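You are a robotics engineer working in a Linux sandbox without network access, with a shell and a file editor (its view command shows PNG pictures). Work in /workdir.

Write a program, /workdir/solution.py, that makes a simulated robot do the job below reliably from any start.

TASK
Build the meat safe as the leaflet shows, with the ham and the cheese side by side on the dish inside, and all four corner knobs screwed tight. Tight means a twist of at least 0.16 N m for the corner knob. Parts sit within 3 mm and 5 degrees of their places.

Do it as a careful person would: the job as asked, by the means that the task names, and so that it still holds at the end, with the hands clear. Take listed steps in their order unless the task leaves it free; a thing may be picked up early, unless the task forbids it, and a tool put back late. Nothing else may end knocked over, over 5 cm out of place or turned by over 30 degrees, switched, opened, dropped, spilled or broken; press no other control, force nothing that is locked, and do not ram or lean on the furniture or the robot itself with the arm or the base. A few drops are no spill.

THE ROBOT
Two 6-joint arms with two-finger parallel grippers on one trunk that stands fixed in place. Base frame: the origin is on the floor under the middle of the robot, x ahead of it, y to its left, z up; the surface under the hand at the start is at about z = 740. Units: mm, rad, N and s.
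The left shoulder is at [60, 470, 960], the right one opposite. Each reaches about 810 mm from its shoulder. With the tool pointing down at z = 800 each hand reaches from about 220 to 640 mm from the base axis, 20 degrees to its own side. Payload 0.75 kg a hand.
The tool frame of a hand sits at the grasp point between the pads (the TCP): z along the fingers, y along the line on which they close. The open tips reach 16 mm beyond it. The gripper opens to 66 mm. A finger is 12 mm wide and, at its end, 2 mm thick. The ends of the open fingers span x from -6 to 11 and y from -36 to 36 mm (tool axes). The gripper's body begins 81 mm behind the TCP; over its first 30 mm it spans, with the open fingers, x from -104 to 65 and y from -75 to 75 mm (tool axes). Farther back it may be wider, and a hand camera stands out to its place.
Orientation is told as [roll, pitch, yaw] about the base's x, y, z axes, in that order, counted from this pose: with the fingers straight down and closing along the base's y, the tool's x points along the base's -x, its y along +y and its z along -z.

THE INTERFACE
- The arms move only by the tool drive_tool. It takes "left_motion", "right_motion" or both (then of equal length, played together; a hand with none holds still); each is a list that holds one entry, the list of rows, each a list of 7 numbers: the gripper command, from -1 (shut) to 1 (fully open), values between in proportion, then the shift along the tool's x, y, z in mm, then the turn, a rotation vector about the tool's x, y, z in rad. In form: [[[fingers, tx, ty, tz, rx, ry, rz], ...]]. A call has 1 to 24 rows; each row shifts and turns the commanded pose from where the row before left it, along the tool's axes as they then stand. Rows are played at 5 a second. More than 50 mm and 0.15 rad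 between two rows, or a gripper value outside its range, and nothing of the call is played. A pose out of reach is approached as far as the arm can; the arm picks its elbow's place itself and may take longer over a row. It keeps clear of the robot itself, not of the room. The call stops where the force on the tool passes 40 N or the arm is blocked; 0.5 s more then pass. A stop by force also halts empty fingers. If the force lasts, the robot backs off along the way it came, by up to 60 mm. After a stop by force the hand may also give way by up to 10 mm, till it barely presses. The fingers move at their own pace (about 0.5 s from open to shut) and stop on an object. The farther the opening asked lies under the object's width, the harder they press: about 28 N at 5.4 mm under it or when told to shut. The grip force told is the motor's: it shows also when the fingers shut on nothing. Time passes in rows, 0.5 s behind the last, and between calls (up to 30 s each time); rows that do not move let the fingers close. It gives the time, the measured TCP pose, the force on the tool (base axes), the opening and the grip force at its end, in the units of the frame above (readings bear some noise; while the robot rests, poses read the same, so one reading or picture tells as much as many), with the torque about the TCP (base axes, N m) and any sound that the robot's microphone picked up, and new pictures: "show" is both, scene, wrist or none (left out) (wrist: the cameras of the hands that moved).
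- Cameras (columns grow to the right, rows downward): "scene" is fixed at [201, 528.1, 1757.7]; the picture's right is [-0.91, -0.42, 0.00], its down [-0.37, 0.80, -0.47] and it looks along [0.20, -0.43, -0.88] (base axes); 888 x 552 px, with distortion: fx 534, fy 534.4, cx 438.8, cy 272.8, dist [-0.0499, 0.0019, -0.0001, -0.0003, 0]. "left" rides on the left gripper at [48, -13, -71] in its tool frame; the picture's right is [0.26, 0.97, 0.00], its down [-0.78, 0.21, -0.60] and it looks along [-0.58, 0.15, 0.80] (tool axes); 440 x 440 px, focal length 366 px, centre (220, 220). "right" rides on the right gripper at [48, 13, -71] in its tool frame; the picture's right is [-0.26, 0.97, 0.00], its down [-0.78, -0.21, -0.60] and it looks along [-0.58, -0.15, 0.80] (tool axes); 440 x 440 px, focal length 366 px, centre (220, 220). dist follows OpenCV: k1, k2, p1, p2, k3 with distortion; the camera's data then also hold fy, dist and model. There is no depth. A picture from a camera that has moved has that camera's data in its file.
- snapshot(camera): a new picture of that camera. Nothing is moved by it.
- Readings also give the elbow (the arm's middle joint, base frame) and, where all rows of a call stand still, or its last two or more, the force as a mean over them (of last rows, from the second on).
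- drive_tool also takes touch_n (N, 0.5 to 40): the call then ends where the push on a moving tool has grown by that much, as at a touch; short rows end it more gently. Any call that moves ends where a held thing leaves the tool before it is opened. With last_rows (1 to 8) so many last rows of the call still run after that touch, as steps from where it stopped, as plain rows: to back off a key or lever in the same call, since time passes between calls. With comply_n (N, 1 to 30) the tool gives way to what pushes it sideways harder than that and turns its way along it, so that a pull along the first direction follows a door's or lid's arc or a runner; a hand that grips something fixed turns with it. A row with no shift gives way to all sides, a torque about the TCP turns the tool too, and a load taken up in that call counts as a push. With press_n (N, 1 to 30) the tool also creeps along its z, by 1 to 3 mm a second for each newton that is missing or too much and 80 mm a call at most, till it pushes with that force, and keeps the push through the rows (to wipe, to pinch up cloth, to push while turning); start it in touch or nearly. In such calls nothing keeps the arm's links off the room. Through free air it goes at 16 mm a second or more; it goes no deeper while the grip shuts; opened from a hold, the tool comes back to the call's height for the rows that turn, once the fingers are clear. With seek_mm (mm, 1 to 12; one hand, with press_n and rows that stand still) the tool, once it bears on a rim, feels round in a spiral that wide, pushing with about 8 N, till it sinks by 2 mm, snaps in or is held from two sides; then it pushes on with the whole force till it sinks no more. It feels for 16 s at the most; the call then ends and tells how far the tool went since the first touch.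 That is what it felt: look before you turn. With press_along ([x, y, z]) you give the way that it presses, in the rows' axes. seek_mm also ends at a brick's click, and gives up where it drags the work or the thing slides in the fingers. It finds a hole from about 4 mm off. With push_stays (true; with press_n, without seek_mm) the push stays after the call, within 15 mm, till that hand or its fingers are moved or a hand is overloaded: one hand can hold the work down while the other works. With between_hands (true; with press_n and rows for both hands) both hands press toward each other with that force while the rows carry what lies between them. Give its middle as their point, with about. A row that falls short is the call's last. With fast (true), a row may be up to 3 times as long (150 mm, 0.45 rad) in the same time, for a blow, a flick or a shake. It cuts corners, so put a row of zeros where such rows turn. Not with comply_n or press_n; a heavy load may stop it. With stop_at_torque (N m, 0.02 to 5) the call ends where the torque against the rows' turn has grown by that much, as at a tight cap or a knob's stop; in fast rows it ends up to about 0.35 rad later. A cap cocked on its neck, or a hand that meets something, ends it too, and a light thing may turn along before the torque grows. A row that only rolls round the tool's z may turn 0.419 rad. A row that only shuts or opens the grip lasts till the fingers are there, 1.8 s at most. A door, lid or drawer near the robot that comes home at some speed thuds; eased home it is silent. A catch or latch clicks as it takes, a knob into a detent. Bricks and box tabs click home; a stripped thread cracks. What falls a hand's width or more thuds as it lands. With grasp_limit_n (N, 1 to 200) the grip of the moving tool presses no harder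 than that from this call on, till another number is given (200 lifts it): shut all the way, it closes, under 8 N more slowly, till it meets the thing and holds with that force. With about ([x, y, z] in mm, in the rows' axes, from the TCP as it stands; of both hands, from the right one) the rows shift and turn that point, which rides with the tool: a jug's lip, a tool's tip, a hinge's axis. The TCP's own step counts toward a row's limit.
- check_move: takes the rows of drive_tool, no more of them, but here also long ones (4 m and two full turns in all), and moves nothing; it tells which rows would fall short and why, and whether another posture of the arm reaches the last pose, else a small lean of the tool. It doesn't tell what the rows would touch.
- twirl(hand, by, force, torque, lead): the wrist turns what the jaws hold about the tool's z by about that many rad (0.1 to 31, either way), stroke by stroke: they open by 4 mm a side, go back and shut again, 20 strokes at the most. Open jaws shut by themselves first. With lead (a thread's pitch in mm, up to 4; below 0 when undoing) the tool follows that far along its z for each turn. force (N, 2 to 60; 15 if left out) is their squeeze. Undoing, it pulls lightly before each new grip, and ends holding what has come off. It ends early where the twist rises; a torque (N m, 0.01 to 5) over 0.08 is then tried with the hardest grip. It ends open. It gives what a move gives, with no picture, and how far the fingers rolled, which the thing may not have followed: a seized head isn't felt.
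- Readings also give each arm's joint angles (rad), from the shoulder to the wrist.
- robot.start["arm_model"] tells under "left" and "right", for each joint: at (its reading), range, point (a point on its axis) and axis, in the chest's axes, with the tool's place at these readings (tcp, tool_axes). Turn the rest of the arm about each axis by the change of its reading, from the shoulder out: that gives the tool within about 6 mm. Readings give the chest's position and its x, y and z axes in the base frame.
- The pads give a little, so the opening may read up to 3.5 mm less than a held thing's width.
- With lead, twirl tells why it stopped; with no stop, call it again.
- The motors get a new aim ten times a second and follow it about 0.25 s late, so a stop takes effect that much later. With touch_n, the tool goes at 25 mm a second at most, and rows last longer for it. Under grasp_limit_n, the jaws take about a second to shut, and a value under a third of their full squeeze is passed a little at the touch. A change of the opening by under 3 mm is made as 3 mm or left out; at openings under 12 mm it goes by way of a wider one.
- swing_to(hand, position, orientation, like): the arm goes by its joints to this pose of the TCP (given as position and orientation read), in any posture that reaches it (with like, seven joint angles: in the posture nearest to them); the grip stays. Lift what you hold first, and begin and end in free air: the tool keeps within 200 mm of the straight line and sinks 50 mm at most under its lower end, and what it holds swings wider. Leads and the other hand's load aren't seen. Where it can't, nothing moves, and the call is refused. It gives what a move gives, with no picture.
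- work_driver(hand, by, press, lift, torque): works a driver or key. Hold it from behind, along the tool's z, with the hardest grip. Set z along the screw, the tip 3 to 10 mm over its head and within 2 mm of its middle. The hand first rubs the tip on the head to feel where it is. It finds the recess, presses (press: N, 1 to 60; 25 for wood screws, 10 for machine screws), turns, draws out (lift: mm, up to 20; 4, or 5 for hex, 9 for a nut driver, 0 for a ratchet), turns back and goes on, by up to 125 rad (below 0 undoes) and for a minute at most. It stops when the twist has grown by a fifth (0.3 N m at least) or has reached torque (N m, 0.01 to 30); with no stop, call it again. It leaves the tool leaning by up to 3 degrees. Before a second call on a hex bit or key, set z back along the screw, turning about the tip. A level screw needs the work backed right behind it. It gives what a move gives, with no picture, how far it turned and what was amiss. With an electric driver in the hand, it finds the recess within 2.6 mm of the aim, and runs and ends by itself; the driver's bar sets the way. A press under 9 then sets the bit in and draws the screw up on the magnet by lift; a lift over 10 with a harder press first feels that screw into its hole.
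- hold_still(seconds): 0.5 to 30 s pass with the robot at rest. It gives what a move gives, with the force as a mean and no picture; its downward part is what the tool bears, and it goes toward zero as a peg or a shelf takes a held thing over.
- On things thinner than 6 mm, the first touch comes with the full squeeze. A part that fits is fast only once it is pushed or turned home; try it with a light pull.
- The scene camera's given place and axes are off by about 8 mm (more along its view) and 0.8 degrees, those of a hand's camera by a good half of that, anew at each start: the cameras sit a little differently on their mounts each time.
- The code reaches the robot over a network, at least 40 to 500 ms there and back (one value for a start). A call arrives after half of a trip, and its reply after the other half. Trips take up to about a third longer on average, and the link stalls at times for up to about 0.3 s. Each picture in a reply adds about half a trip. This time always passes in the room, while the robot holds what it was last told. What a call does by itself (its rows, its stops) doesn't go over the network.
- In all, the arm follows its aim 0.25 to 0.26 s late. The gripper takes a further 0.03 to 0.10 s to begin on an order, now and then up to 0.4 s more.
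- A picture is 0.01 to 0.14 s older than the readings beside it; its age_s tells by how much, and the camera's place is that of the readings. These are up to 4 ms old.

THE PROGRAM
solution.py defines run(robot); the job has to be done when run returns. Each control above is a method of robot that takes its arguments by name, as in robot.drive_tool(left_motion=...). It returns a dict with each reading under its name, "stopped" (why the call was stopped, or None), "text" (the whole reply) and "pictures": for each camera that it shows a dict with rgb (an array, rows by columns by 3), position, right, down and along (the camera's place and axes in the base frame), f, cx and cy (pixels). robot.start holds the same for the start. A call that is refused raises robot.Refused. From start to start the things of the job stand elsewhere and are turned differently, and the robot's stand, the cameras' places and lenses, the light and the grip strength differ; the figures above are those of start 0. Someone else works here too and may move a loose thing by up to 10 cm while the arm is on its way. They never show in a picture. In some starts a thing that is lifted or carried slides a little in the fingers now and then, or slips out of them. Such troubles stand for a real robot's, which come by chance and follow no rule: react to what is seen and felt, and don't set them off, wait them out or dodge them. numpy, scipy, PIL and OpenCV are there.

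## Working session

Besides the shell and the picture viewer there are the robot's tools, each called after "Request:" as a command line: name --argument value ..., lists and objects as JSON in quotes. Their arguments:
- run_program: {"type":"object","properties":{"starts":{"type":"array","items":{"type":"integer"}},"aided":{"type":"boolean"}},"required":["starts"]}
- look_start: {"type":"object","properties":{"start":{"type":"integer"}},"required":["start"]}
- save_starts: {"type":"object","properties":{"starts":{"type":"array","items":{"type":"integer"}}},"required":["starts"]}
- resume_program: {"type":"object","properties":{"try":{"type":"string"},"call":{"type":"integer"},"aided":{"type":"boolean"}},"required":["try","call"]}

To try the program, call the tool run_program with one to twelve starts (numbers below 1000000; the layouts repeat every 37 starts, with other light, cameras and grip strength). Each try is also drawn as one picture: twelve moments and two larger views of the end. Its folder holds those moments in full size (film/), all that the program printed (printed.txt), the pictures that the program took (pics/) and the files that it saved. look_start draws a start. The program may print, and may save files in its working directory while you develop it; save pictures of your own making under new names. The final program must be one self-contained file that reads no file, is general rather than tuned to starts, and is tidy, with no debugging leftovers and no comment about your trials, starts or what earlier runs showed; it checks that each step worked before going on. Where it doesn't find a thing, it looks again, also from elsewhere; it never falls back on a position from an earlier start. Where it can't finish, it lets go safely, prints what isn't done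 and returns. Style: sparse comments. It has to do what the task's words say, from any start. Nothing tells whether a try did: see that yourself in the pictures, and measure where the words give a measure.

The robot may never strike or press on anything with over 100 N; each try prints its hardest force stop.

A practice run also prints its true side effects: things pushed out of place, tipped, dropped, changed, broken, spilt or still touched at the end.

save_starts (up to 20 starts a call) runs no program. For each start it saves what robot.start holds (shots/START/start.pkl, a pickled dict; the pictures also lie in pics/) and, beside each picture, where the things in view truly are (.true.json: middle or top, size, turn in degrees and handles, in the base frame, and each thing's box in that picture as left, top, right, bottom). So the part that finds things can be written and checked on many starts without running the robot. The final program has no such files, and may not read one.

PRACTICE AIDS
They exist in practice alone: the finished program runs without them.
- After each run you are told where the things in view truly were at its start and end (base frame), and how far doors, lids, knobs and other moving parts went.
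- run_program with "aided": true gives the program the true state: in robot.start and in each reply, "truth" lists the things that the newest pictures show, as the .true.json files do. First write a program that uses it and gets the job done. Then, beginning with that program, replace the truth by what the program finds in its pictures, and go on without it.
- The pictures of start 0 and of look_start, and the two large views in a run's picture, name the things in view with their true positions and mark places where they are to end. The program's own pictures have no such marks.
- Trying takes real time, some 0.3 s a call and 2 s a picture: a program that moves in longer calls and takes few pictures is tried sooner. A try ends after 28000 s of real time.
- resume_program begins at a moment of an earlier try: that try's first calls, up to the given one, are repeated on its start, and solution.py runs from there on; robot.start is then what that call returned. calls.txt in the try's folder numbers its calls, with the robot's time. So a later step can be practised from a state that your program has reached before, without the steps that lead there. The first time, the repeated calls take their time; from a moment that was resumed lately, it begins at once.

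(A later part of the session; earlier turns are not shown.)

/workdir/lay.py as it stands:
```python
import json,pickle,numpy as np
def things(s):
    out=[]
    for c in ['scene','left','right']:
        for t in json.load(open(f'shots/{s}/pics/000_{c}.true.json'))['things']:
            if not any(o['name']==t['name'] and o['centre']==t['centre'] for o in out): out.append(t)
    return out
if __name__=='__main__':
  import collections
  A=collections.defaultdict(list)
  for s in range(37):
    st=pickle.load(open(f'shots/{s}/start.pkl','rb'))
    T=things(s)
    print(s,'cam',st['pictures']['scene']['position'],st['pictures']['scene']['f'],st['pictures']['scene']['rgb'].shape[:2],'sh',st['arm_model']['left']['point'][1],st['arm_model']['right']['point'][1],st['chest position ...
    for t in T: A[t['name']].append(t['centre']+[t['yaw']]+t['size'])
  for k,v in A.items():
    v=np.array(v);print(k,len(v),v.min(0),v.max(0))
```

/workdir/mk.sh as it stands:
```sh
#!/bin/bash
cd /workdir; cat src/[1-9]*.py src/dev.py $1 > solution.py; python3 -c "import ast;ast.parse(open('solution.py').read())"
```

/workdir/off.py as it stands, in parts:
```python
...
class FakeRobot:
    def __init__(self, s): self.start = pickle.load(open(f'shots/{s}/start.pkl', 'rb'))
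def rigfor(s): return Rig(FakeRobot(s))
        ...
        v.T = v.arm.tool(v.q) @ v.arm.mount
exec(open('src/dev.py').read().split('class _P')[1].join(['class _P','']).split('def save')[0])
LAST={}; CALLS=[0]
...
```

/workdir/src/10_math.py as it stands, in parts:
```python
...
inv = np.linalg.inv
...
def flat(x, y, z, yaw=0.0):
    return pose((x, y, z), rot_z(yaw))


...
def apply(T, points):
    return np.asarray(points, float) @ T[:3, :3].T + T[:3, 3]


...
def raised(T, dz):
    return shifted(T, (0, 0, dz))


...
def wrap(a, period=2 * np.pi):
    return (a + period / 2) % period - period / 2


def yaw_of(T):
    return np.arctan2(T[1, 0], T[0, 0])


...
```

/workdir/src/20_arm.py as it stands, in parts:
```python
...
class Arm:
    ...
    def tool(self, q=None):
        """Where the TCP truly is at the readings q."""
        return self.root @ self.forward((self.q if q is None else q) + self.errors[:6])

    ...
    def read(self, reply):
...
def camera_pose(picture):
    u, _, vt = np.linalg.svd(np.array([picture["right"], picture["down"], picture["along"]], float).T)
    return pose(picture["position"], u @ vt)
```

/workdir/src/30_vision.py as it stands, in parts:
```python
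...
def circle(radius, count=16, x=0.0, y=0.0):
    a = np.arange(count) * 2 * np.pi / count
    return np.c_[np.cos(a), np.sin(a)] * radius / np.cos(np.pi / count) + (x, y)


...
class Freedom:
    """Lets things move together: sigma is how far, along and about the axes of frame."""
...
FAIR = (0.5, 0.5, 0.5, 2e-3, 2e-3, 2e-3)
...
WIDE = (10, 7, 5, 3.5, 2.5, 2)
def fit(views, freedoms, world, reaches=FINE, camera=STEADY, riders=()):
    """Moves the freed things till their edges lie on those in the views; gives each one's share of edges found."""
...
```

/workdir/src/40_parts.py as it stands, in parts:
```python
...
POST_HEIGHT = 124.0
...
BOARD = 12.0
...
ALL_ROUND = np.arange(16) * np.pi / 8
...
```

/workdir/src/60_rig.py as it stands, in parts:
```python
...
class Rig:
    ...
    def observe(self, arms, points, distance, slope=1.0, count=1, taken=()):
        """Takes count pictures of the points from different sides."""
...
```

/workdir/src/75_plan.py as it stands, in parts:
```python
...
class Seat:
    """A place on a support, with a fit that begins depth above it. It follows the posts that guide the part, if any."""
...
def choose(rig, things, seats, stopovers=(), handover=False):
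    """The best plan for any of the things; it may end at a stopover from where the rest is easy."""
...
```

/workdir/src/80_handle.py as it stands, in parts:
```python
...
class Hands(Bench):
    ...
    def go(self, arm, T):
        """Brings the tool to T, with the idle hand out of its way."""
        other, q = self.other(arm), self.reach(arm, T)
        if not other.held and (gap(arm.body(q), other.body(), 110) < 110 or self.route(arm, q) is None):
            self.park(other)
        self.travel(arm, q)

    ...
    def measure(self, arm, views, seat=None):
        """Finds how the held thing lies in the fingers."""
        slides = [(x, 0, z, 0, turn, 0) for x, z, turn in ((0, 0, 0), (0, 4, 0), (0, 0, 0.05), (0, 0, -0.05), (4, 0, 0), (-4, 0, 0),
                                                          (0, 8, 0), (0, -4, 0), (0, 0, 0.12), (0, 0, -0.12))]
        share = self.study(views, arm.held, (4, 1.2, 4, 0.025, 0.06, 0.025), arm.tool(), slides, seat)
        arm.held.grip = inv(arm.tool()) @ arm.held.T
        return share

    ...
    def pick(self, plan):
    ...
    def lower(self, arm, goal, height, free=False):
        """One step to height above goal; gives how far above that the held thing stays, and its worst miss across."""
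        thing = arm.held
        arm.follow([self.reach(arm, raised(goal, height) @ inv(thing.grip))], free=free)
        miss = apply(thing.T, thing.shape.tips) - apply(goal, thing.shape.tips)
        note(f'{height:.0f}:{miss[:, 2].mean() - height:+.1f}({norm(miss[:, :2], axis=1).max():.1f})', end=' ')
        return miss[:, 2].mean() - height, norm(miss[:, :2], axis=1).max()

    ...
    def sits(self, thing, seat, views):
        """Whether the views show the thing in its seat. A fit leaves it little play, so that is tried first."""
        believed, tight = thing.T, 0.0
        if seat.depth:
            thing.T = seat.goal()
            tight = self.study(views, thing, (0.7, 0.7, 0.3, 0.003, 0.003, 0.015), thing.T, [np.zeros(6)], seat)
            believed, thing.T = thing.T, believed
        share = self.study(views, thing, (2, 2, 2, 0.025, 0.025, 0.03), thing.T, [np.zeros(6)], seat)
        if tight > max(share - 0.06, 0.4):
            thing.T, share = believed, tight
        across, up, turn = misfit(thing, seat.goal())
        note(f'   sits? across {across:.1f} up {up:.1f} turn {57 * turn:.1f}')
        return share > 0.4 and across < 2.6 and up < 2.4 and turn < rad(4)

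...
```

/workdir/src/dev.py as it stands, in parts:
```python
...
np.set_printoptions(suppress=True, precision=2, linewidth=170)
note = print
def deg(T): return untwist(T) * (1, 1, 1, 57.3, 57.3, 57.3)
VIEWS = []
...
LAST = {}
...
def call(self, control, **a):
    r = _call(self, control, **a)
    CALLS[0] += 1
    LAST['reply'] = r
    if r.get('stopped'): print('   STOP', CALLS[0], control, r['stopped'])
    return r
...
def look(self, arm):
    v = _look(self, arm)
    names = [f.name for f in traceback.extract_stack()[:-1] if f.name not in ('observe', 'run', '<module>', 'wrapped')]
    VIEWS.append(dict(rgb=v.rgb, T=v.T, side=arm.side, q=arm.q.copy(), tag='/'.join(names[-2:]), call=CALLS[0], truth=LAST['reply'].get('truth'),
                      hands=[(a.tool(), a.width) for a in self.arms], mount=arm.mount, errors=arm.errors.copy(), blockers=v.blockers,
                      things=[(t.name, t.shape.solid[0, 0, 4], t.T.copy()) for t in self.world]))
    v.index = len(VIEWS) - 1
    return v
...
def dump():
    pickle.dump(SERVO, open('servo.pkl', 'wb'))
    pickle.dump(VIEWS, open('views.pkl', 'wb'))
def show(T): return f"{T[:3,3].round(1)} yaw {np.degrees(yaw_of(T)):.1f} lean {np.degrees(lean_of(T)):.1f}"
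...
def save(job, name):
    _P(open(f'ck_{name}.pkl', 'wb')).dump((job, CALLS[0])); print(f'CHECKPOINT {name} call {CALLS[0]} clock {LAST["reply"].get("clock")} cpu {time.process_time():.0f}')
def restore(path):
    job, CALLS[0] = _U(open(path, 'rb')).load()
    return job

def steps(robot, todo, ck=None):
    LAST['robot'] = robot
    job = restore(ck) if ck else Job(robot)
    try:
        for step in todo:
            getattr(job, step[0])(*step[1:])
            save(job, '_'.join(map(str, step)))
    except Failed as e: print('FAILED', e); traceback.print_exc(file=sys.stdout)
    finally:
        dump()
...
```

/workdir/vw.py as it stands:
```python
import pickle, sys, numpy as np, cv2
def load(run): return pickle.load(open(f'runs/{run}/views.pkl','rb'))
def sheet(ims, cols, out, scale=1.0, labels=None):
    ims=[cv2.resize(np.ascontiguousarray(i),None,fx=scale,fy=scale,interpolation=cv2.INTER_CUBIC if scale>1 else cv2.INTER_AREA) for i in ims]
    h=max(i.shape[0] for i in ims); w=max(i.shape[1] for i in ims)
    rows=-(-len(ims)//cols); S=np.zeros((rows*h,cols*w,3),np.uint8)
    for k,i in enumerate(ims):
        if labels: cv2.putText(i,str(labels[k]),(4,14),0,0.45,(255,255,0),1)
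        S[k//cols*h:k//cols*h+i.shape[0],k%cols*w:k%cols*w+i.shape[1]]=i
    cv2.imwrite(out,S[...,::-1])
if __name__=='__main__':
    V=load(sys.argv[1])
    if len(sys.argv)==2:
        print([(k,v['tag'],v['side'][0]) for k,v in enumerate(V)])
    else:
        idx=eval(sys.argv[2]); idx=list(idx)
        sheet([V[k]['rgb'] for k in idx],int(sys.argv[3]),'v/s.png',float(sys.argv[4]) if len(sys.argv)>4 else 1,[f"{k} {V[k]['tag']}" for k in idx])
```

```bash
cd /workdir && python3 - <<'E'
s=open('src/dev.py').read()
s=s.replace("note = print\n","LOG = open('log.txt', 'w')\ndef note(*a, **k): print(*a, **k, file=LOG, flush=True)\n")
s=s.replace("print('   STOP'","note('   STOP'").replace("; print(f'CHECKPOINT","; note(f'CHECKPOINT").replace('clock {LAST["reply"].get("clock")} ','')
s=s.replace("except Failed as e: print('FAILED', e); traceback.print_exc(file=sys.stdout)","except Failed as e: print('FAILED', step, e); note('FAILED', e); traceback.print_exc(file=LOG); LOG.flush()")
open('src/dev.py','w').write(s)
E
for r in 019_start25 019_start3; do echo == $r; grep -E "PLAN|try|TROUBLE|STOP|sits" runs/$r/printed.txt | sed -E 's/try ([0-9]+).* ([^ ]+ [^ ]+ [^ ]+) \[.*/try \1 \2/' | cut -c1-110 | tr '\n' ';' | sed 's/PLAN/\nPLAN/g; s/  */ /g; s/sits? across/s/g; s/ up / /g; s/ turn / /g' | cut -c1-700; done; python3 vw.py 019_start30 "[33,34,35,36,105,106]" 6 0.7
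```

```text
== 019_start25

PLAN dish right 2.0 tilt 20 [-23.75 48.5 23. ] call 90; try 0 7:-0.8(0.5) 0:+3.2(2.7) -2:+4.6(2.4); s 2.4 5.5 1.9; try 1 7:+0.5(0.9) 0:+3.1(2.6) -2:+4.8(3.1); s 2.9 4.2 1.1; try 2 7:+0.9(0.4) 0:+4.5(2.4) -2:+4.9(2.3); try 3 7:+0.2(0.7) 0:+0.2(1.1) -2:+1.3(0.1); s 0.5 0.0 0.2; s 0.5 0.0 0.5;
PLAN ham right 0.6 tilt 11 [ 0. 0. 29.] call 159; try 0 4:-0.5(0.5) 0:+3.3(1.5) -2:+5.1(1.6); try 1 5:+0.6(0.5) 0:+3.0(1.4) -2:+4.5(2.7); s 2.3 -0.4 0.8; s 2.6 -0.2 0.9;
PLAN cheese right 0.3 tilt 20 [ 0. 0. 27.] call 205; try 0 4:-1.0(0.7) 0:+1.5(0.8) -2:+2.1(0.8); s 2.5 0.6 1.2; s 3.0 0.6 1.6;
PLAN cheese right 0.3 tilt 0 [ 0. 0. 27.] call 241; try 0 4:-0.3(0.6) 0:+2.8(2.2) -2:+2.6(1.1); s 2.1 0.6 0.8; s 2.0 0.6 0.7;
PLAN post right 1.7 tilt 40 [ 0. 0. 106.] call 277; try 0 2:+0.9(0.7) -2:+1.9(0.5) -2:+2.3(0.3); s 0.2 0.1 0.3; s 0.5 0.3 0.5;
PLAN post left 0.1 tilt 11 [ 0. 0. 106.] call 320; try 0 2:-0.8(0.7) -2:+2.0(0.7) -2:+2.4(1.0); s 0.4 0.6 0.8; s 0.9 0.6 0.7;
PLAN post left 0.7 tilt 34 [ 0. 0. 106.] call 361; try 0 6:+0.6(0.5) 2:+1.4(0.7) -2:+2.4(1.9); s 1.5 0.5 0.6; s 1.6 0.3 0.4;
PLAN post left 0.0 tilt 0 [ 0. 0. 106.] call 406; try 0 2:-0.0(0.3) -2:+2.2(0.2) -2:+2.7(0.4); s 0.3 0.3 0.2; s 0.5 0.2 0.4;
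PLAN panel left 1.8 tilt 28 [-26. 0. 118.] call 441; try 0 3:-2.4(2.0) -1:+1.6(1.2) -2:+1.4(2.2); s 0.8 -0.2 0.3; s 1.3 0.1 0.1;
PLAN panel left 5.6 tilt 40 [-39. 0. 118.] handover call 493; try 0 3:-1.4(0.8) -1:+0.7(0.8) -2:+1.8(1.1); s 1.5 -0.1 0.4; s 0.2 -0.3 0.5;
PLAN panel left 0.3 tilt 0 [-13. 0. 118.] call 561; try 0 3:-0.4(0.5) -1:+0.3(0.7) -2:+1.5(0.8); s 0.4 -1.1 0.3; s 0.6 -0.2 0.2;
PLAN panel left 0.6 tilt 20 [-13. 0. 118.] call 613; try 0 128:-1.1(1.1) 120:+3.3(2.6) 120:+3.8(0.9); try 1 3:-2.2(0.7) -1:+0.8(0.5) -2:+1.7(1.6); s 0.7 -0.1 0.3; s 0.6 -0.1 0.1;
PLAN top frame right 0.5 tilt 0 [ 0. -71.3 7. ] call 674; try 0 3:-0.6(0.4) -1:+1.4(1.2) -2:+2.4(1.4); s 0.5 0.4 0.2; s 1.0 0.5 0.2;
== 019_start3

PLAN dish right 3.4 tilt 20 [ 0. -48.5 23. ] call 86; try 0 7:+1.4(4.4) 7:+1.4(4.4) 0:+8.3(4.4); try 1 7:+1.9(3.0) 7:+1.9(2.9) 0:+8.5(2.9); try 2 7:-0.2(2.0) 0:+6.2(2.9) -2:+8.0(3.3); try 3 7:-0.1(1.2) 0:+6.6(1.8) -2:+8.1(2.1); try 4 8:-0.9(0.8) 0:+0.4(0.4) -2:+2.4(0.4); s 0.2 -0.1 0.1; s 0.8 -0.3 0.1;
PLAN ham right 1.9 tilt 20 [ 0. 0. 29.] call 179; try 0 5:+1.5(0.5) 0:+0.5(0.9) -2:+1.0(1.1); s 1.6 -0.3 1.2; s 2.2 0.8 1.9;
PLAN cheese right 0.1 tilt 0 [ 0. 0. 27.] call 214; try 0 5:-1.9(0.8) 0:+2.6(0.8) -2:+4.5(1.6); s 0.9 0.9 0.7; s 4.2 0.3 0.8;
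PLAN cheese right 0.4 tilt 11 [ 0. 0. 27.] call 247; try 0 4:+1.2(1.0) 0:+0.9(2.3) -2:+2.8(2.3); s 2.5 0.8 0.8; s 3.4 1.3 1.6;
PLAN cheese right 0.4 tilt 11 [ 0. 0. 27.] call 285; try 0 4:-0.1(0.8) 0:+0.4(0.7) -2:+2.4(0.7); s 1.1 0.7 0.8; s 1.6 1.0 1.5;
PLAN post right 1.8 tilt 40 [ 0. 0. 106.] call 321; try 0 2:+0.3(0.9) -2:+1.6(0.5) -2:+2.1(0.4); s 0.3 0.1 0.2; s 0.5 0.3 0.3;
PLAN post left 0.1 tilt 11 [ 0. 0. 106.] call 361; try 0 18:-0.3(0.3) 10:+5.7(3.3) 10:+6.6(4.3); try 1 2:+0.3(0.3) -2:+1.8(0.3) -2:+2.3(0.4); s 0.3 0.4 0.1; s 0.6 0.4 0.1;
PLAN post right 0.8 tilt 28 [ 0. 0. 106.] call 409; try 0 2:+0.8(0.7) -2:+2.0(0.7) -2:+2.5(0.7); s 0.2 0.3 0.2; s 0.2 0.5 0.1;
PLAN post left 0.1 tilt 11 [ 0. 0. 106.] call 452; try 0 2:+0.1(0.3) -2:+2.1(0.2) -2:+2.6(1.0); s 0.4 0.2 0.4; s 0.2 0.5 0.9;
PLAN panel left 2.1 tilt 28 [-26. 0. 118.] call 492; try 0 3:+1.3(0.7) -1:+1.4(0.9) -2:+2.1(1.9); s 2.4 1.8 1.9; s 3.0 1.8 1.9;
PLAN panel right 1.4 tilt 20 [ 26. 0. 118.] call 548; try 0 3:+3.9(1.7) -1:+3.5(2.2) -2:+2.4(2.0); s 1.2 -0.0 0.1; s 0.7 0.1 0.1;
PLAN panel left 6.1 tilt 46 [-26. 0. 118.] handover call 601; try 0 3:+0.1(1.7) -1:+0.9(1.5) -2:+2.0(1.6); s 1.3 -0.1 0.1; s 0.8 -0.2 0.1;
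PLAN panel left 0.4 tilt 11 [ 0. 0. 118.] call 671; try 0 3:+0.8(0.6) -1:+0.7(0.8) -2:+0.9(1.3); s 0.5 0.1 0.4; s 0.6 -0.1 0.5;
PLAN panel left 0.7 tilt 11 [-13. 0. 118.] call 723; try 0 3:-1.0(0.6) -1:+1.3(1.1) -2:+2.5(1.5); s 0.4 -0.2 0.2; s 0.4 -0.0 0.0;
PLAN top frame right 0.5 tilt 0 [ 0. -71.3 7. ] call 778; try 0 3:-1.4(0.6) -1:+1.3(0.3) -2:+2.7(0.4); s 0.3 0.5 0.2; s 0.3 0.4 0.2;
```

View /workdir/v/s.png

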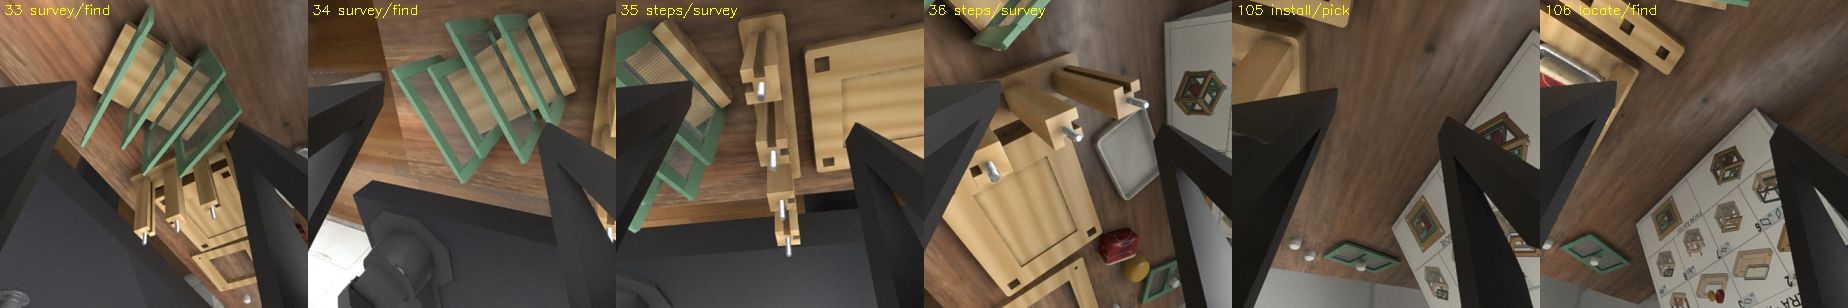

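```bash
cd /workdir && cat > exp8.py <<'E'

def run(robot):
    LAST['robot'] = robot
    job = restore('/workdir/runs/019_start25/ck_set_frame.pkl')
    try:
        arm, other = job.right, job.left
        post = job.corners[1]
        seats = [Seat(post, flat(0, 0, POST_HEIGHT + BOARD, a), 12) for a in ALL_ROUND]
        plan = choose(job, job.knobs, seats)
        print(plan.cost, plan.arm.side, show(plan.thing.T))
        job.pick(plan)
        thing, seat = plan.thing, plan.seat
        job.go(arm, raised(seat.goal(), 30) @ inv(thing.grip))
        points = np.vstack([apply(thing.T, thing.shape.tips), apply(raised(seat.goal(), 8), thing.shape.tips)])
        w = job.observe([other], points, 180, 0.4, 2)
        job.measure(arm, w + [job.look(arm)], Seat(job.base, np.eye(4), 0, [post]))
        goal = seat.goal()
        job.lower(arm, goal, 21, True)
        for k in range(6):
            if job.lower(arm, goal, 17, True)[1] < 0.7 and k: break
        for h in (12, 9, 7): print(h, job.lower(arm, goal, h), arm.force)
        job.look(other); job.look(arm)
        save(job, 'on')
        for k in range(3):
            r = job.call('twirl', hand='right', by=6.3, lead=1.0, torque=0.25)
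            print(r['text'][:600] if k == 0 else r['text'][:230]); print(apply(inv(goal), arm.tool()[:3, 3]), arm.q, arm.width)
            job.look(other); job.look(arm)
    finally:
        dump()
E
./mk.sh exp8.py; tail -2 runs/019_start25/calls.txt
```

```text
715 1171.5 s snapshot
716 1171.6 s snapshot
```

Request:
resume_program --try "019_start25" --call 716 --aided true

```text
start 25: the program ran to its end; ended at 1306 s after 44 calls; force stops 0; side effects: none; picture: runs/020_start25/film.png
truly, at the start (base frame, mm): safe base middle [378.0, -47.0, 754.0], turned -88.0 degrees; larder dish middle [552.0, 8.0, 749.0], turned -91.0 degrees; piece of ham middle [574.0, -129.0, 759.0], turned -38.0 degrees; small cheese middle [650.0, -275.0, 758.0], turned -21.0 degrees; corner post middle [331.0, 140.0, 829.0], turned -95.0 degrees; corner post middle [391.0, 135.0, 829.0], turned 175.0 degrees; corner post middle [451.0, 130.0, 829.0], turned -95.0 degrees; corner post middle [510.0, 125.0, 829.0], turned -5.0 degrees; long mesh panel middle [369.0, 355.0, 810.0], turned 22.0 degrees; short mesh panel middle [387.0, 311.0, 810.0], turned 22.0 degrees; long mesh panel middle [405.0, 266.0, 810.0], turned 22.0 degrees; short mesh panel middle [424.0, 222.0, 810.0], turned 22.0 degrees; top frame middle [377.0, -331.0, 746.0], turned -89.0 degrees; mesh lid middle [638.0, -431.0, 759.0], turned 67.0 degrees; corner knob middle [366.0, -523.0, 750.0], turned -100.0 degrees; corner knob middle [442.0, -604.0, 750.0], turned -115.0 degrees
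truly, at the end (base frame, mm): safe base middle [378.0, -47.0, 754.0], turned -88.0 degrees; larder dish middle [379.0, -46.0, 774.0], turned -88.0 degrees; piece of ham middle [379.0, -9.0, 788.0], turned -88.0 degrees; small cheese middle [381.0, -81.0, 787.0], turned -81.0 degrees; corner post middle [303.0, 48.0, 834.0], turned -88.0 degrees; corner post middle [454.0, -141.0, 834.0], turned 92.0 degrees; corner post middle [447.0, 53.0, 834.0], turned -177.0 degrees; corner post middle [310.0, -146.0, 834.0], turned -1.0 degrees; long mesh panel middle [307.0, -49.0, 831.0], turned 93.0 degrees; short mesh panel middle [374.0, 50.0, 831.0], turned 2.0 degrees; long mesh panel middle [451.0, -44.0, 831.0], turned -88.0 degrees; short mesh panel middle [383.0, -144.0, 831.0], turned -178.0 degrees; top frame middle [378.0, -48.0, 900.0], turned 92.0 degrees; mesh lid middle [638.0, -431.0, 759.0], turned 67.0 degrees; corner knob middle [366.0, -523.0, 750.0], turned -100.0 degrees; corner knob middle [442.0, -604.0, 750.0], turned -115.0 degrees
0.8637661459369332 right [ 533.  -588.2  740. ] yaw 0.1 lean 0.0
12 (np.float64(0.4182222479937536), np.float64(0.737654631092452)) [0.6 0.  1.7]
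9 (np.float64(5.1784544552901934e-05), np.float64(1.0450907823122522)) [-0.6 -0.3  1. ]
7 (np.float64(0.1542204868093222), np.float64(0.3559294173528474)) [-0.7 -0.7  1.9]
clock: 1247.5
left_position: [297.7, -17.7, 990.0]
left_orientation: [0.004, -0.763, -1.535]
left_wrist_force: [-0.5, -0.1, 0.3]
left_mean force: [-0.35, 0.3, 0.5]
left_moment: [0.0, 0.0, 0.01]
left_grip_width: 65.7
left_gripper_force: 0.1
left_joint angles: [0.986, 0.267, 0.0, 1.641, 0.632, 0.651, -0.944]
left_elbow: [136.0, 356.0, 1234.1]
right_position: [311.0, -146.2, 931.1]
right_orientation: [0.033, 0.021, 1.251]
right_wrist_force: [-0.9, -1.5, 0.3]
right_mean force: [-0.79, -0.93, -0.52]
right_moment: [0.0, -0.06, 0.06]
right_grip_width: 37.4
right_gripper_force: 0.0
right_joint angles:
[ 1.39  2.11 25.  ] [ 0.9   0.26  1.67  0.02  1.25 -0.36] 37.4
clock: 1276.2
left_position: [297.0, -17.8, 988.8]
left_orientation: [0.002, -0.761, -1.536]
left_wrist_force: [-0.6, -0.2, 0.0]
left_mean force: [-0.22, 0.26, 0.16]
left_moment: [0.01, 0.03, 0.01]
left_grip_width: 65.7
left_gripp
[-0.51  3.03 24.37] [ 0.9   0.26  1.67  0.03  1.24 -0.36] 37.6
clock: 1305.2
left_position: [296.8, -17.9, 988.3]
left_orientation: [0.002, -0.759, -1.536]
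left_wrist_force: [0.4, -0.1, -0.1]
left_mean force: [-0.18, 0.28, -0.12]
left_moment: [-0.05, 0.01, -0.01]
left_grip_width: 65.7
left_gr
[-0.77  2.01 21.94] [ 0.9   0.26  1.68  0.03  1.24 -0.36] 37.6
```

```bash
cd /workdir && cat runs/020_start25/log.txt | cut -c1-200; python3 vw.py 020_start25 "[1,4,5,7,8,9,11,13]" 4 1.0; sed -n '716,$p' runs/020_start25/calls.txt | tail -12
```

```text
   refind knob [0] share 1.00 of 48 moved [ 0.88 -0.11 -0.31  0.   -0.    0.04]
   refind knob [0, 1] share 1.00 of 48 moved [ 0.05  0.03 -0.25  0.   -0.   -0.16]
   refind knob [0, 1, 2] share 0.98 of 48 moved [-0.04  0.11 -0.18  0.    0.   -0.36]
   shut 23.9 miss [-0.23 -0.34 -0.24  0.01  0.01 -0.22]
   study knob [3] share 1.00 of 22 moved [ 0.12 -0.25 -0.14  0.41  0.28 -0.03]
   study knob [4, 5, 6] share 0.94 of 104 moved [ 0.43  0.3   0.25 -0.05 -1.02  0.18] base 10/58 [-0.43  0.53  0.14] post 87/119 [-0.13 -0.77  0.35]
21:+1.5(1.8) 17:-0.1(1.2) 17:-0.7(1.5) 17:-0.6(1.4) 17:-0.4(2.0) 17:-0.1(2.3) 17:-0.4(0.4) 12:+0.4(0.7) 9:+0.0(1.0) 7:+0.2(0.4) CHECKPOINT on call 751 cpu 4
749 1218.9 s drive_tool
750 1219.0 s snapshot
751 1219.1 s snapshot
752 1247.5 s twirl
753 1247.6 s snapshot
754 1247.7 s snapshot
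755 1276.2 s twirl
756 1276.2 s snapshot
757 1276.4 s snapshot
758 1305.2 s twirl
759 1305.3 s snapshot
760 1305.4 s snapshot
```

View /workdir/v/s.png

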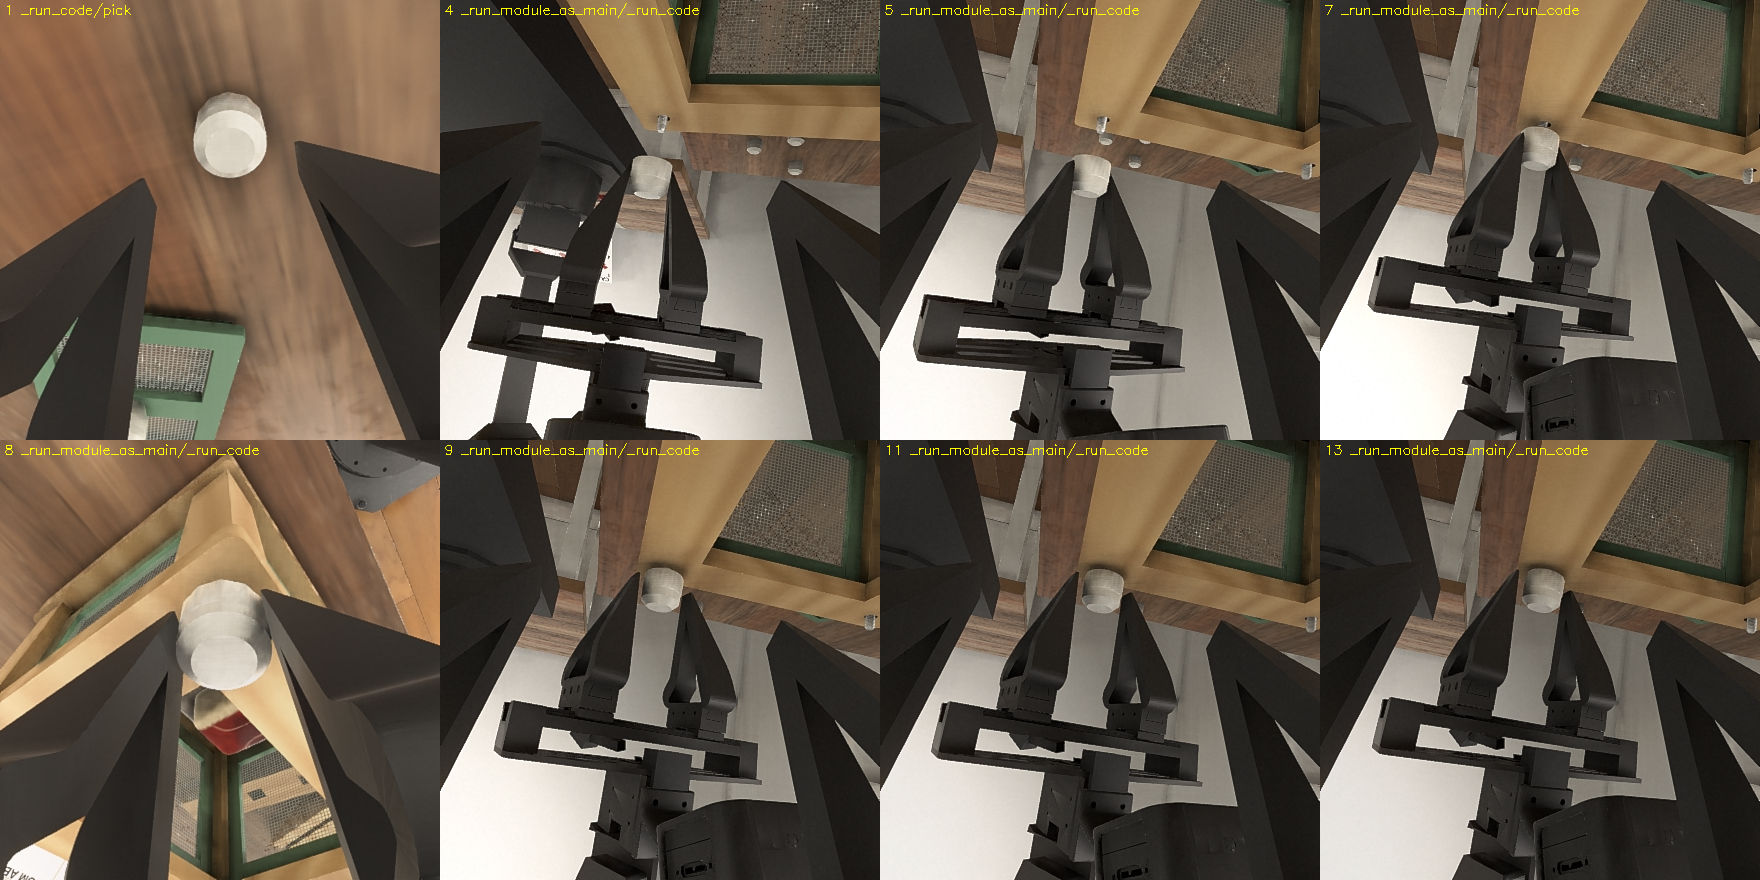

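```bash
cd /workdir && cat > exp8.py <<'E'

def run(robot):
    LAST['robot'] = robot
    job = restore('/workdir/runs/020_start25/ck_on.pkl')
    try:
        arm, other = job.right, job.left
        post = job.corners[1]
        thing = arm.held
        seat = min([Seat(post, flat(0, 0, POST_HEIGHT + BOARD, a), 12) for a in ALL_ROUND], key=lambda s: abs(wrap(yaw_of(s.goal()) - yaw_of(thing.T))))
        goal = seat.goal()
        for h in (5, 3.5, 2, 0.5): print(h, np.round(job.lower(arm, goal, h), 1), arm.force)
        arm.held = None
        def height():
            vs = [job.look(other), job.look(arm)]
            sh = fit(vs, [Freedom([thing], (1, 1, 3, .01, .01, 0)), Freedom([job.frame], (1, 1, 0.2, 0, 0, .01))], job.world, WIDE, FAIR)
            print('knob', np.round(sh, 2), apply(inv(job.frame.T), thing.T[:3, 3]))
        height()
        for k in range(7):
            t = time.time()
            r = job.call('twirl', hand='right', by=6.3, lead=1.0, torque=0.25)
            print([l for l in r['text'].split('\n') if not l.startswith(('left_', 'right_', 'chest', 'clock'))], r['stopped'], [k for k in r if not k.startswith(('left_', 'right_'))] if k == 0 else '', round(time.time() - t))
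            print(apply(inv(goal), arm.tool()[:3, 3]), r['right_moment'])
            height()
            if r['stopped']: break
    finally:
        dump()
E
./mk.sh exp8.py
```

```text
(no output)
```

Request:
resume_program --try "020_start25" --call 751

```text
start 25: the program ran to its end; ended at 1442 s after 27 calls; force stops 0; side effects: none; picture: runs/021_start25/film.png
truly, at the start (base frame, mm): safe base middle [378.0, -47.0, 754.0], turned -88.0 degrees; larder dish middle [552.0, 8.0, 749.0], turned -91.0 degrees; piece of ham middle [574.0, -129.0, 759.0], turned -38.0 degrees; small cheese middle [650.0, -275.0, 758.0], turned -21.0 degrees; corner post middle [331.0, 140.0, 829.0], turned -95.0 degrees; corner post middle [391.0, 135.0, 829.0], turned 175.0 degrees; corner post middle [451.0, 130.0, 829.0], turned -95.0 degrees; corner post middle [510.0, 125.0, 829.0], turned -5.0 degrees; long mesh panel middle [369.0, 355.0, 810.0], turned 22.0 degrees; short mesh panel middle [387.0, 311.0, 810.0], turned 22.0 degrees; long mesh panel middle [405.0, 266.0, 810.0], turned 22.0 degrees; short mesh panel middle [424.0, 222.0, 810.0], turned 22.0 degrees; top frame middle [377.0, -331.0, 746.0], turned -89.0 degrees; mesh lid middle [638.0, -431.0, 759.0], turned 67.0 degrees; corner knob middle [366.0, -523.0, 750.0], turned -100.0 degrees; corner knob middle [442.0, -604.0, 750.0], turned -115.0 degrees
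truly, at the end (base frame, mm): safe base middle [378.0, -47.0, 754.0], turned -88.0 degrees; larder dish middle [379.0, -46.0, 774.0], turned -88.0 degrees; piece of ham middle [379.0, -9.0, 788.0], turned -88.0 degrees; small cheese middle [381.0, -81.0, 787.0], turned -81.0 degrees; corner post middle [303.0, 47.0, 834.0], turned -88.0 degrees; corner post middle [454.0, -141.0, 834.0], turned 92.0 degrees; corner post middle [446.0, 53.0, 834.0], turned -178.0 degrees; corner post middle [310.0, -146.0, 834.0], turned 0.0 degrees; long mesh panel middle [306.0, -49.0, 831.0], turned 92.0 degrees; short mesh panel middle [375.0, 51.0, 831.0], turned 2.0 degrees; long mesh panel middle [451.0, -45.0, 831.0], turned -88.0 degrees; short mesh panel middle [383.0, -144.0, 831.0], turned -178.0 degrees; top frame middle [379.0, -48.0, 900.0], turned 92.0 degrees; mesh lid middle [638.0, -431.0, 759.0], turned 67.0 degrees; corner knob middle [366.0, -523.0, 750.0], turned -100.0 degrees; corner knob middle [442.0, -604.0, 750.0], turned -115.0 degrees
5 [0.4 0.8] [0.5 0.6 8.1]
3.5 [2. 1.] [0.8 1.3 9.2]
2 [3.5 0.8] [-0.4 -0.8  6.4]
0.5 [4.9 0.9] [-0.9 -2.1  8.8]
knob [1.   0.96] [ 97.33 -72.41   5.95]
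['fingers rolled: 6.301', 'strokes: 4'] None ['stopped', 'text', 'clock', 'chest position', 'chest axes', 'fingers rolled', 'strokes', 'pictures'] 36
[ 0.48  1.94 22.97] [-0.01, 0.02, 0.03]
knob [0.8  0.95] [ 96.5  -72.15   5.03]
['fingers rolled: 6.301', 'strokes: 4'] None  36
[-2.59  0.25 18.69] [0.0, -0.02, 0.05]
knob [0.87 0.92] [ 97.37 -72.75   4.03]
['fingers rolled: 6.301', 'strokes: 4'] None  36
[-1.62  1.86 17.81] [-0.07, 0.01, 0.02]
knob [0.84 0.96] [ 97.58 -72.33   3.09]
['fingers rolled: 6.301', 'strokes: 4'] None  36
[-0.88  3.06 18.02] [-0.03, 0.01, 0.01]
knob [0.82 0.95] [ 96.33 -71.97   2.03]
['fingers rolled: 6.301', 'strokes: 4'] None  40
[-1.96  1.4  16.46] [-0.05, 0.02, 0.04]
knob [0.85 0.94] [ 96.52 -72.85   1.13]
['fingers rolled: 6.301', 'strokes: 4'] None  47
[-1.29  0.98 17.05] [0.02, -0.05, 0.09]
knob [0.74 0.96] [ 96.44 -72.58   0.16]
['fingers rolled: 3.648', 'strokes: 5', 'stopped: the twist at the wrist rose to the torque asked for'] the twist at the wrist rose to the torque asked for  54
[ 1.11  4.66 17.02] [0.03, -0.02, -0.05]
knob [0.77 0.89] [ 95.68 -72.92  -0.01]
```

```bash
cd /workdir; cat > a4.py <<'E'
from off import *
from lay import things
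ims=[]
for s in eval(sys.argv[1]):
    st=pickle.load(open(f'shots/{s}/start.pkl','rb')); p=st['pictures']['scene']; C=camera_pose(p)
    b=[t for t in things(s) if 'safe base' in t['name']][0]
    xs=np.arange(900,120,-2.); ys=np.arange(450,-850,-2.)
    P=np.stack([*np.meshgrid(xs,ys,indexing='ij'),np.full((len(xs),len(ys)),740.)],-1)
    L=apply(inv(C),P.reshape(-1,3)); K=np.array([[p['f'],0,p['cx']],[0,p.get('fy',p['f']),p['cy']],[0,0,1]])
    uv=cv2.projectPoints(L,np.zeros(3),np.zeros(3),K,np.array(p.get('dist',[0]*5),float))[0].reshape(len(xs),len(ys),2).astype(np.float32)
    im=cv2.remap(p['rgb'],uv,None,cv2.INTER_LINEAR)
    cv2.circle(im,(int((450+470)/2),int((900-60)/2)),281,(0,255,255),1)
    cv2.putText(im,f"{s} {b['centre'][:2]} {b['yaw']}",(5,380),0,.5,(255,255,0),1)
    ims.append(im)
sheet(ims,3,'v/s.png',0.95)
E
python3 a4.py "[3,9,25,30,7,31,17,26,12]"; python3 - <<'E'
from lay import things
import numpy as np
out=[]
for s in range(37):
    T=things(s); b=[t for t in T if 'safe base' in t['name']][0]; l=[t for t in T if 'lid' in t['name']]
    x,y=b['centre'][:2]; a=np.radians((b['yaw']+180)%180); R=np.array([[np.cos(a),-np.sin(a)],[np.sin(a),np.cos(a)]])
    need=[]
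    for c in ((-97,72),(-97,-72),(97,72),(97,-72)):
        p=np.array([x,y])+R@c; need.append(int(max(0,p[1]+470-np.sqrt(max(562**2-(p[0]-60)**2,0)))))
    lid=l[0] if l else None
    if lid:
        al=np.radians(lid['yaw']); e=83*abs(np.cos(al))+58*abs(np.sin(al))
    out.append(f"{s}:({x:.0f},{y:.0f},{np.degrees(a):.0f}) {need} lid{(int(lid['centre'][0]-e-x),int(lid['centre'][1]-y)) if lid else ''}")
print('\n'.join('   '.join(out[i:i+3]) for i in range(0,37,3)))
E
```

```text
0:(375,69,92) [0, 40, 125, 227] lid(144, -481)   1:(359,56,84) [0, 0, 120, 201] lid(177, -388)   2:(369,53,80) [0, 0, 130, 207] lid(306, -389)
3:(387,-38,97) [0, 0, 13, 129] lid(233, -420)   4:(398,64,91) [0, 55, 133, 246] lid(205, -459)   5:(369,-42,82) [0, 0, 31, 113] lid(185, -418)
6:(367,94,93) [0, 60, 144, 244] lid(238, -395)   7:(401,52,95) [0, 59, 114, 234] lid(251, -442)   8:(374,-49,91) [0, 0, 8, 109] lid(193, -366)
9:(479,-91,95) [0, 30, 20, 193] lid(126, -482)   10:(391,-47,91) [0, 0, 19, 127] lid(265, -456)   11:(396,-5,86) [0, 0, 74, 177] lid(111, -495)
12:(416,-1,97) [0, 30, 65, 195] lid(192, -477)   13:(362,60,91) [0, 16, 112, 207] lid(237, -401)   14:(393,-45,83) [0, 0, 39, 134] lid(236, -460)
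15:(413,53,84) [0, 39, 146, 255] lid(283, -380)   16:(424,-7,91) [0, 14, 77, 204] lid(195, -465)   17:(431,105,97) [2, 156, 179, 318] lid(194, -388)
18:(399,-107,85) [0, 0, 0, 79] lid(238, -309)   19:(442,7,91) [0, 52, 102, 241] lid(146, -476)   20:(380,-35,93) [0, 0, 21, 127] lid(276, -388)
21:(380,57,79) [0, 0, 141, 223] lid(252, -377)   22:(376,104,87) [0, 61, 170, 265] lid(196, -467)   23:(368,56,100) [0, 43, 91, 204] lid(153, -437)
24:(395,-46,81) [0, 0, 43, 136] lid(117, -451)   25:(378,-47,92) [0, 0, 10, 114] lid(174, -384)   26:(379,90,94) [0, 71, 143, 251] lid(283, -397)
27:(404,55,88) [0, 43, 134, 245] lid(205, -359)   28:(357,51,95) [0, 14, 92, 192] lid(166, -522)   29:(460,-110,88) [0, 0, 5, 154] lid(171, -327)
30:(360,-40,93) [0, 0, 7, 104] lid(156, -424)   31:(461,71,90) [0, 140, 182, 334] lid(139, -489)   32:(431,19,89) [0, 42, 112, 241] lid(249, -460)
33:(391,-44,87) [0, 0, 30, 132] lid(141, -452)   34:(453,-98,93) [0, 0, 0, 149] lid(169, -480)   35:(402,16,92) [0, 15, 85, 201] lid(274, -362)
36:(379,7,78) [0, 0, 93, 172] lid(292, -372)
```

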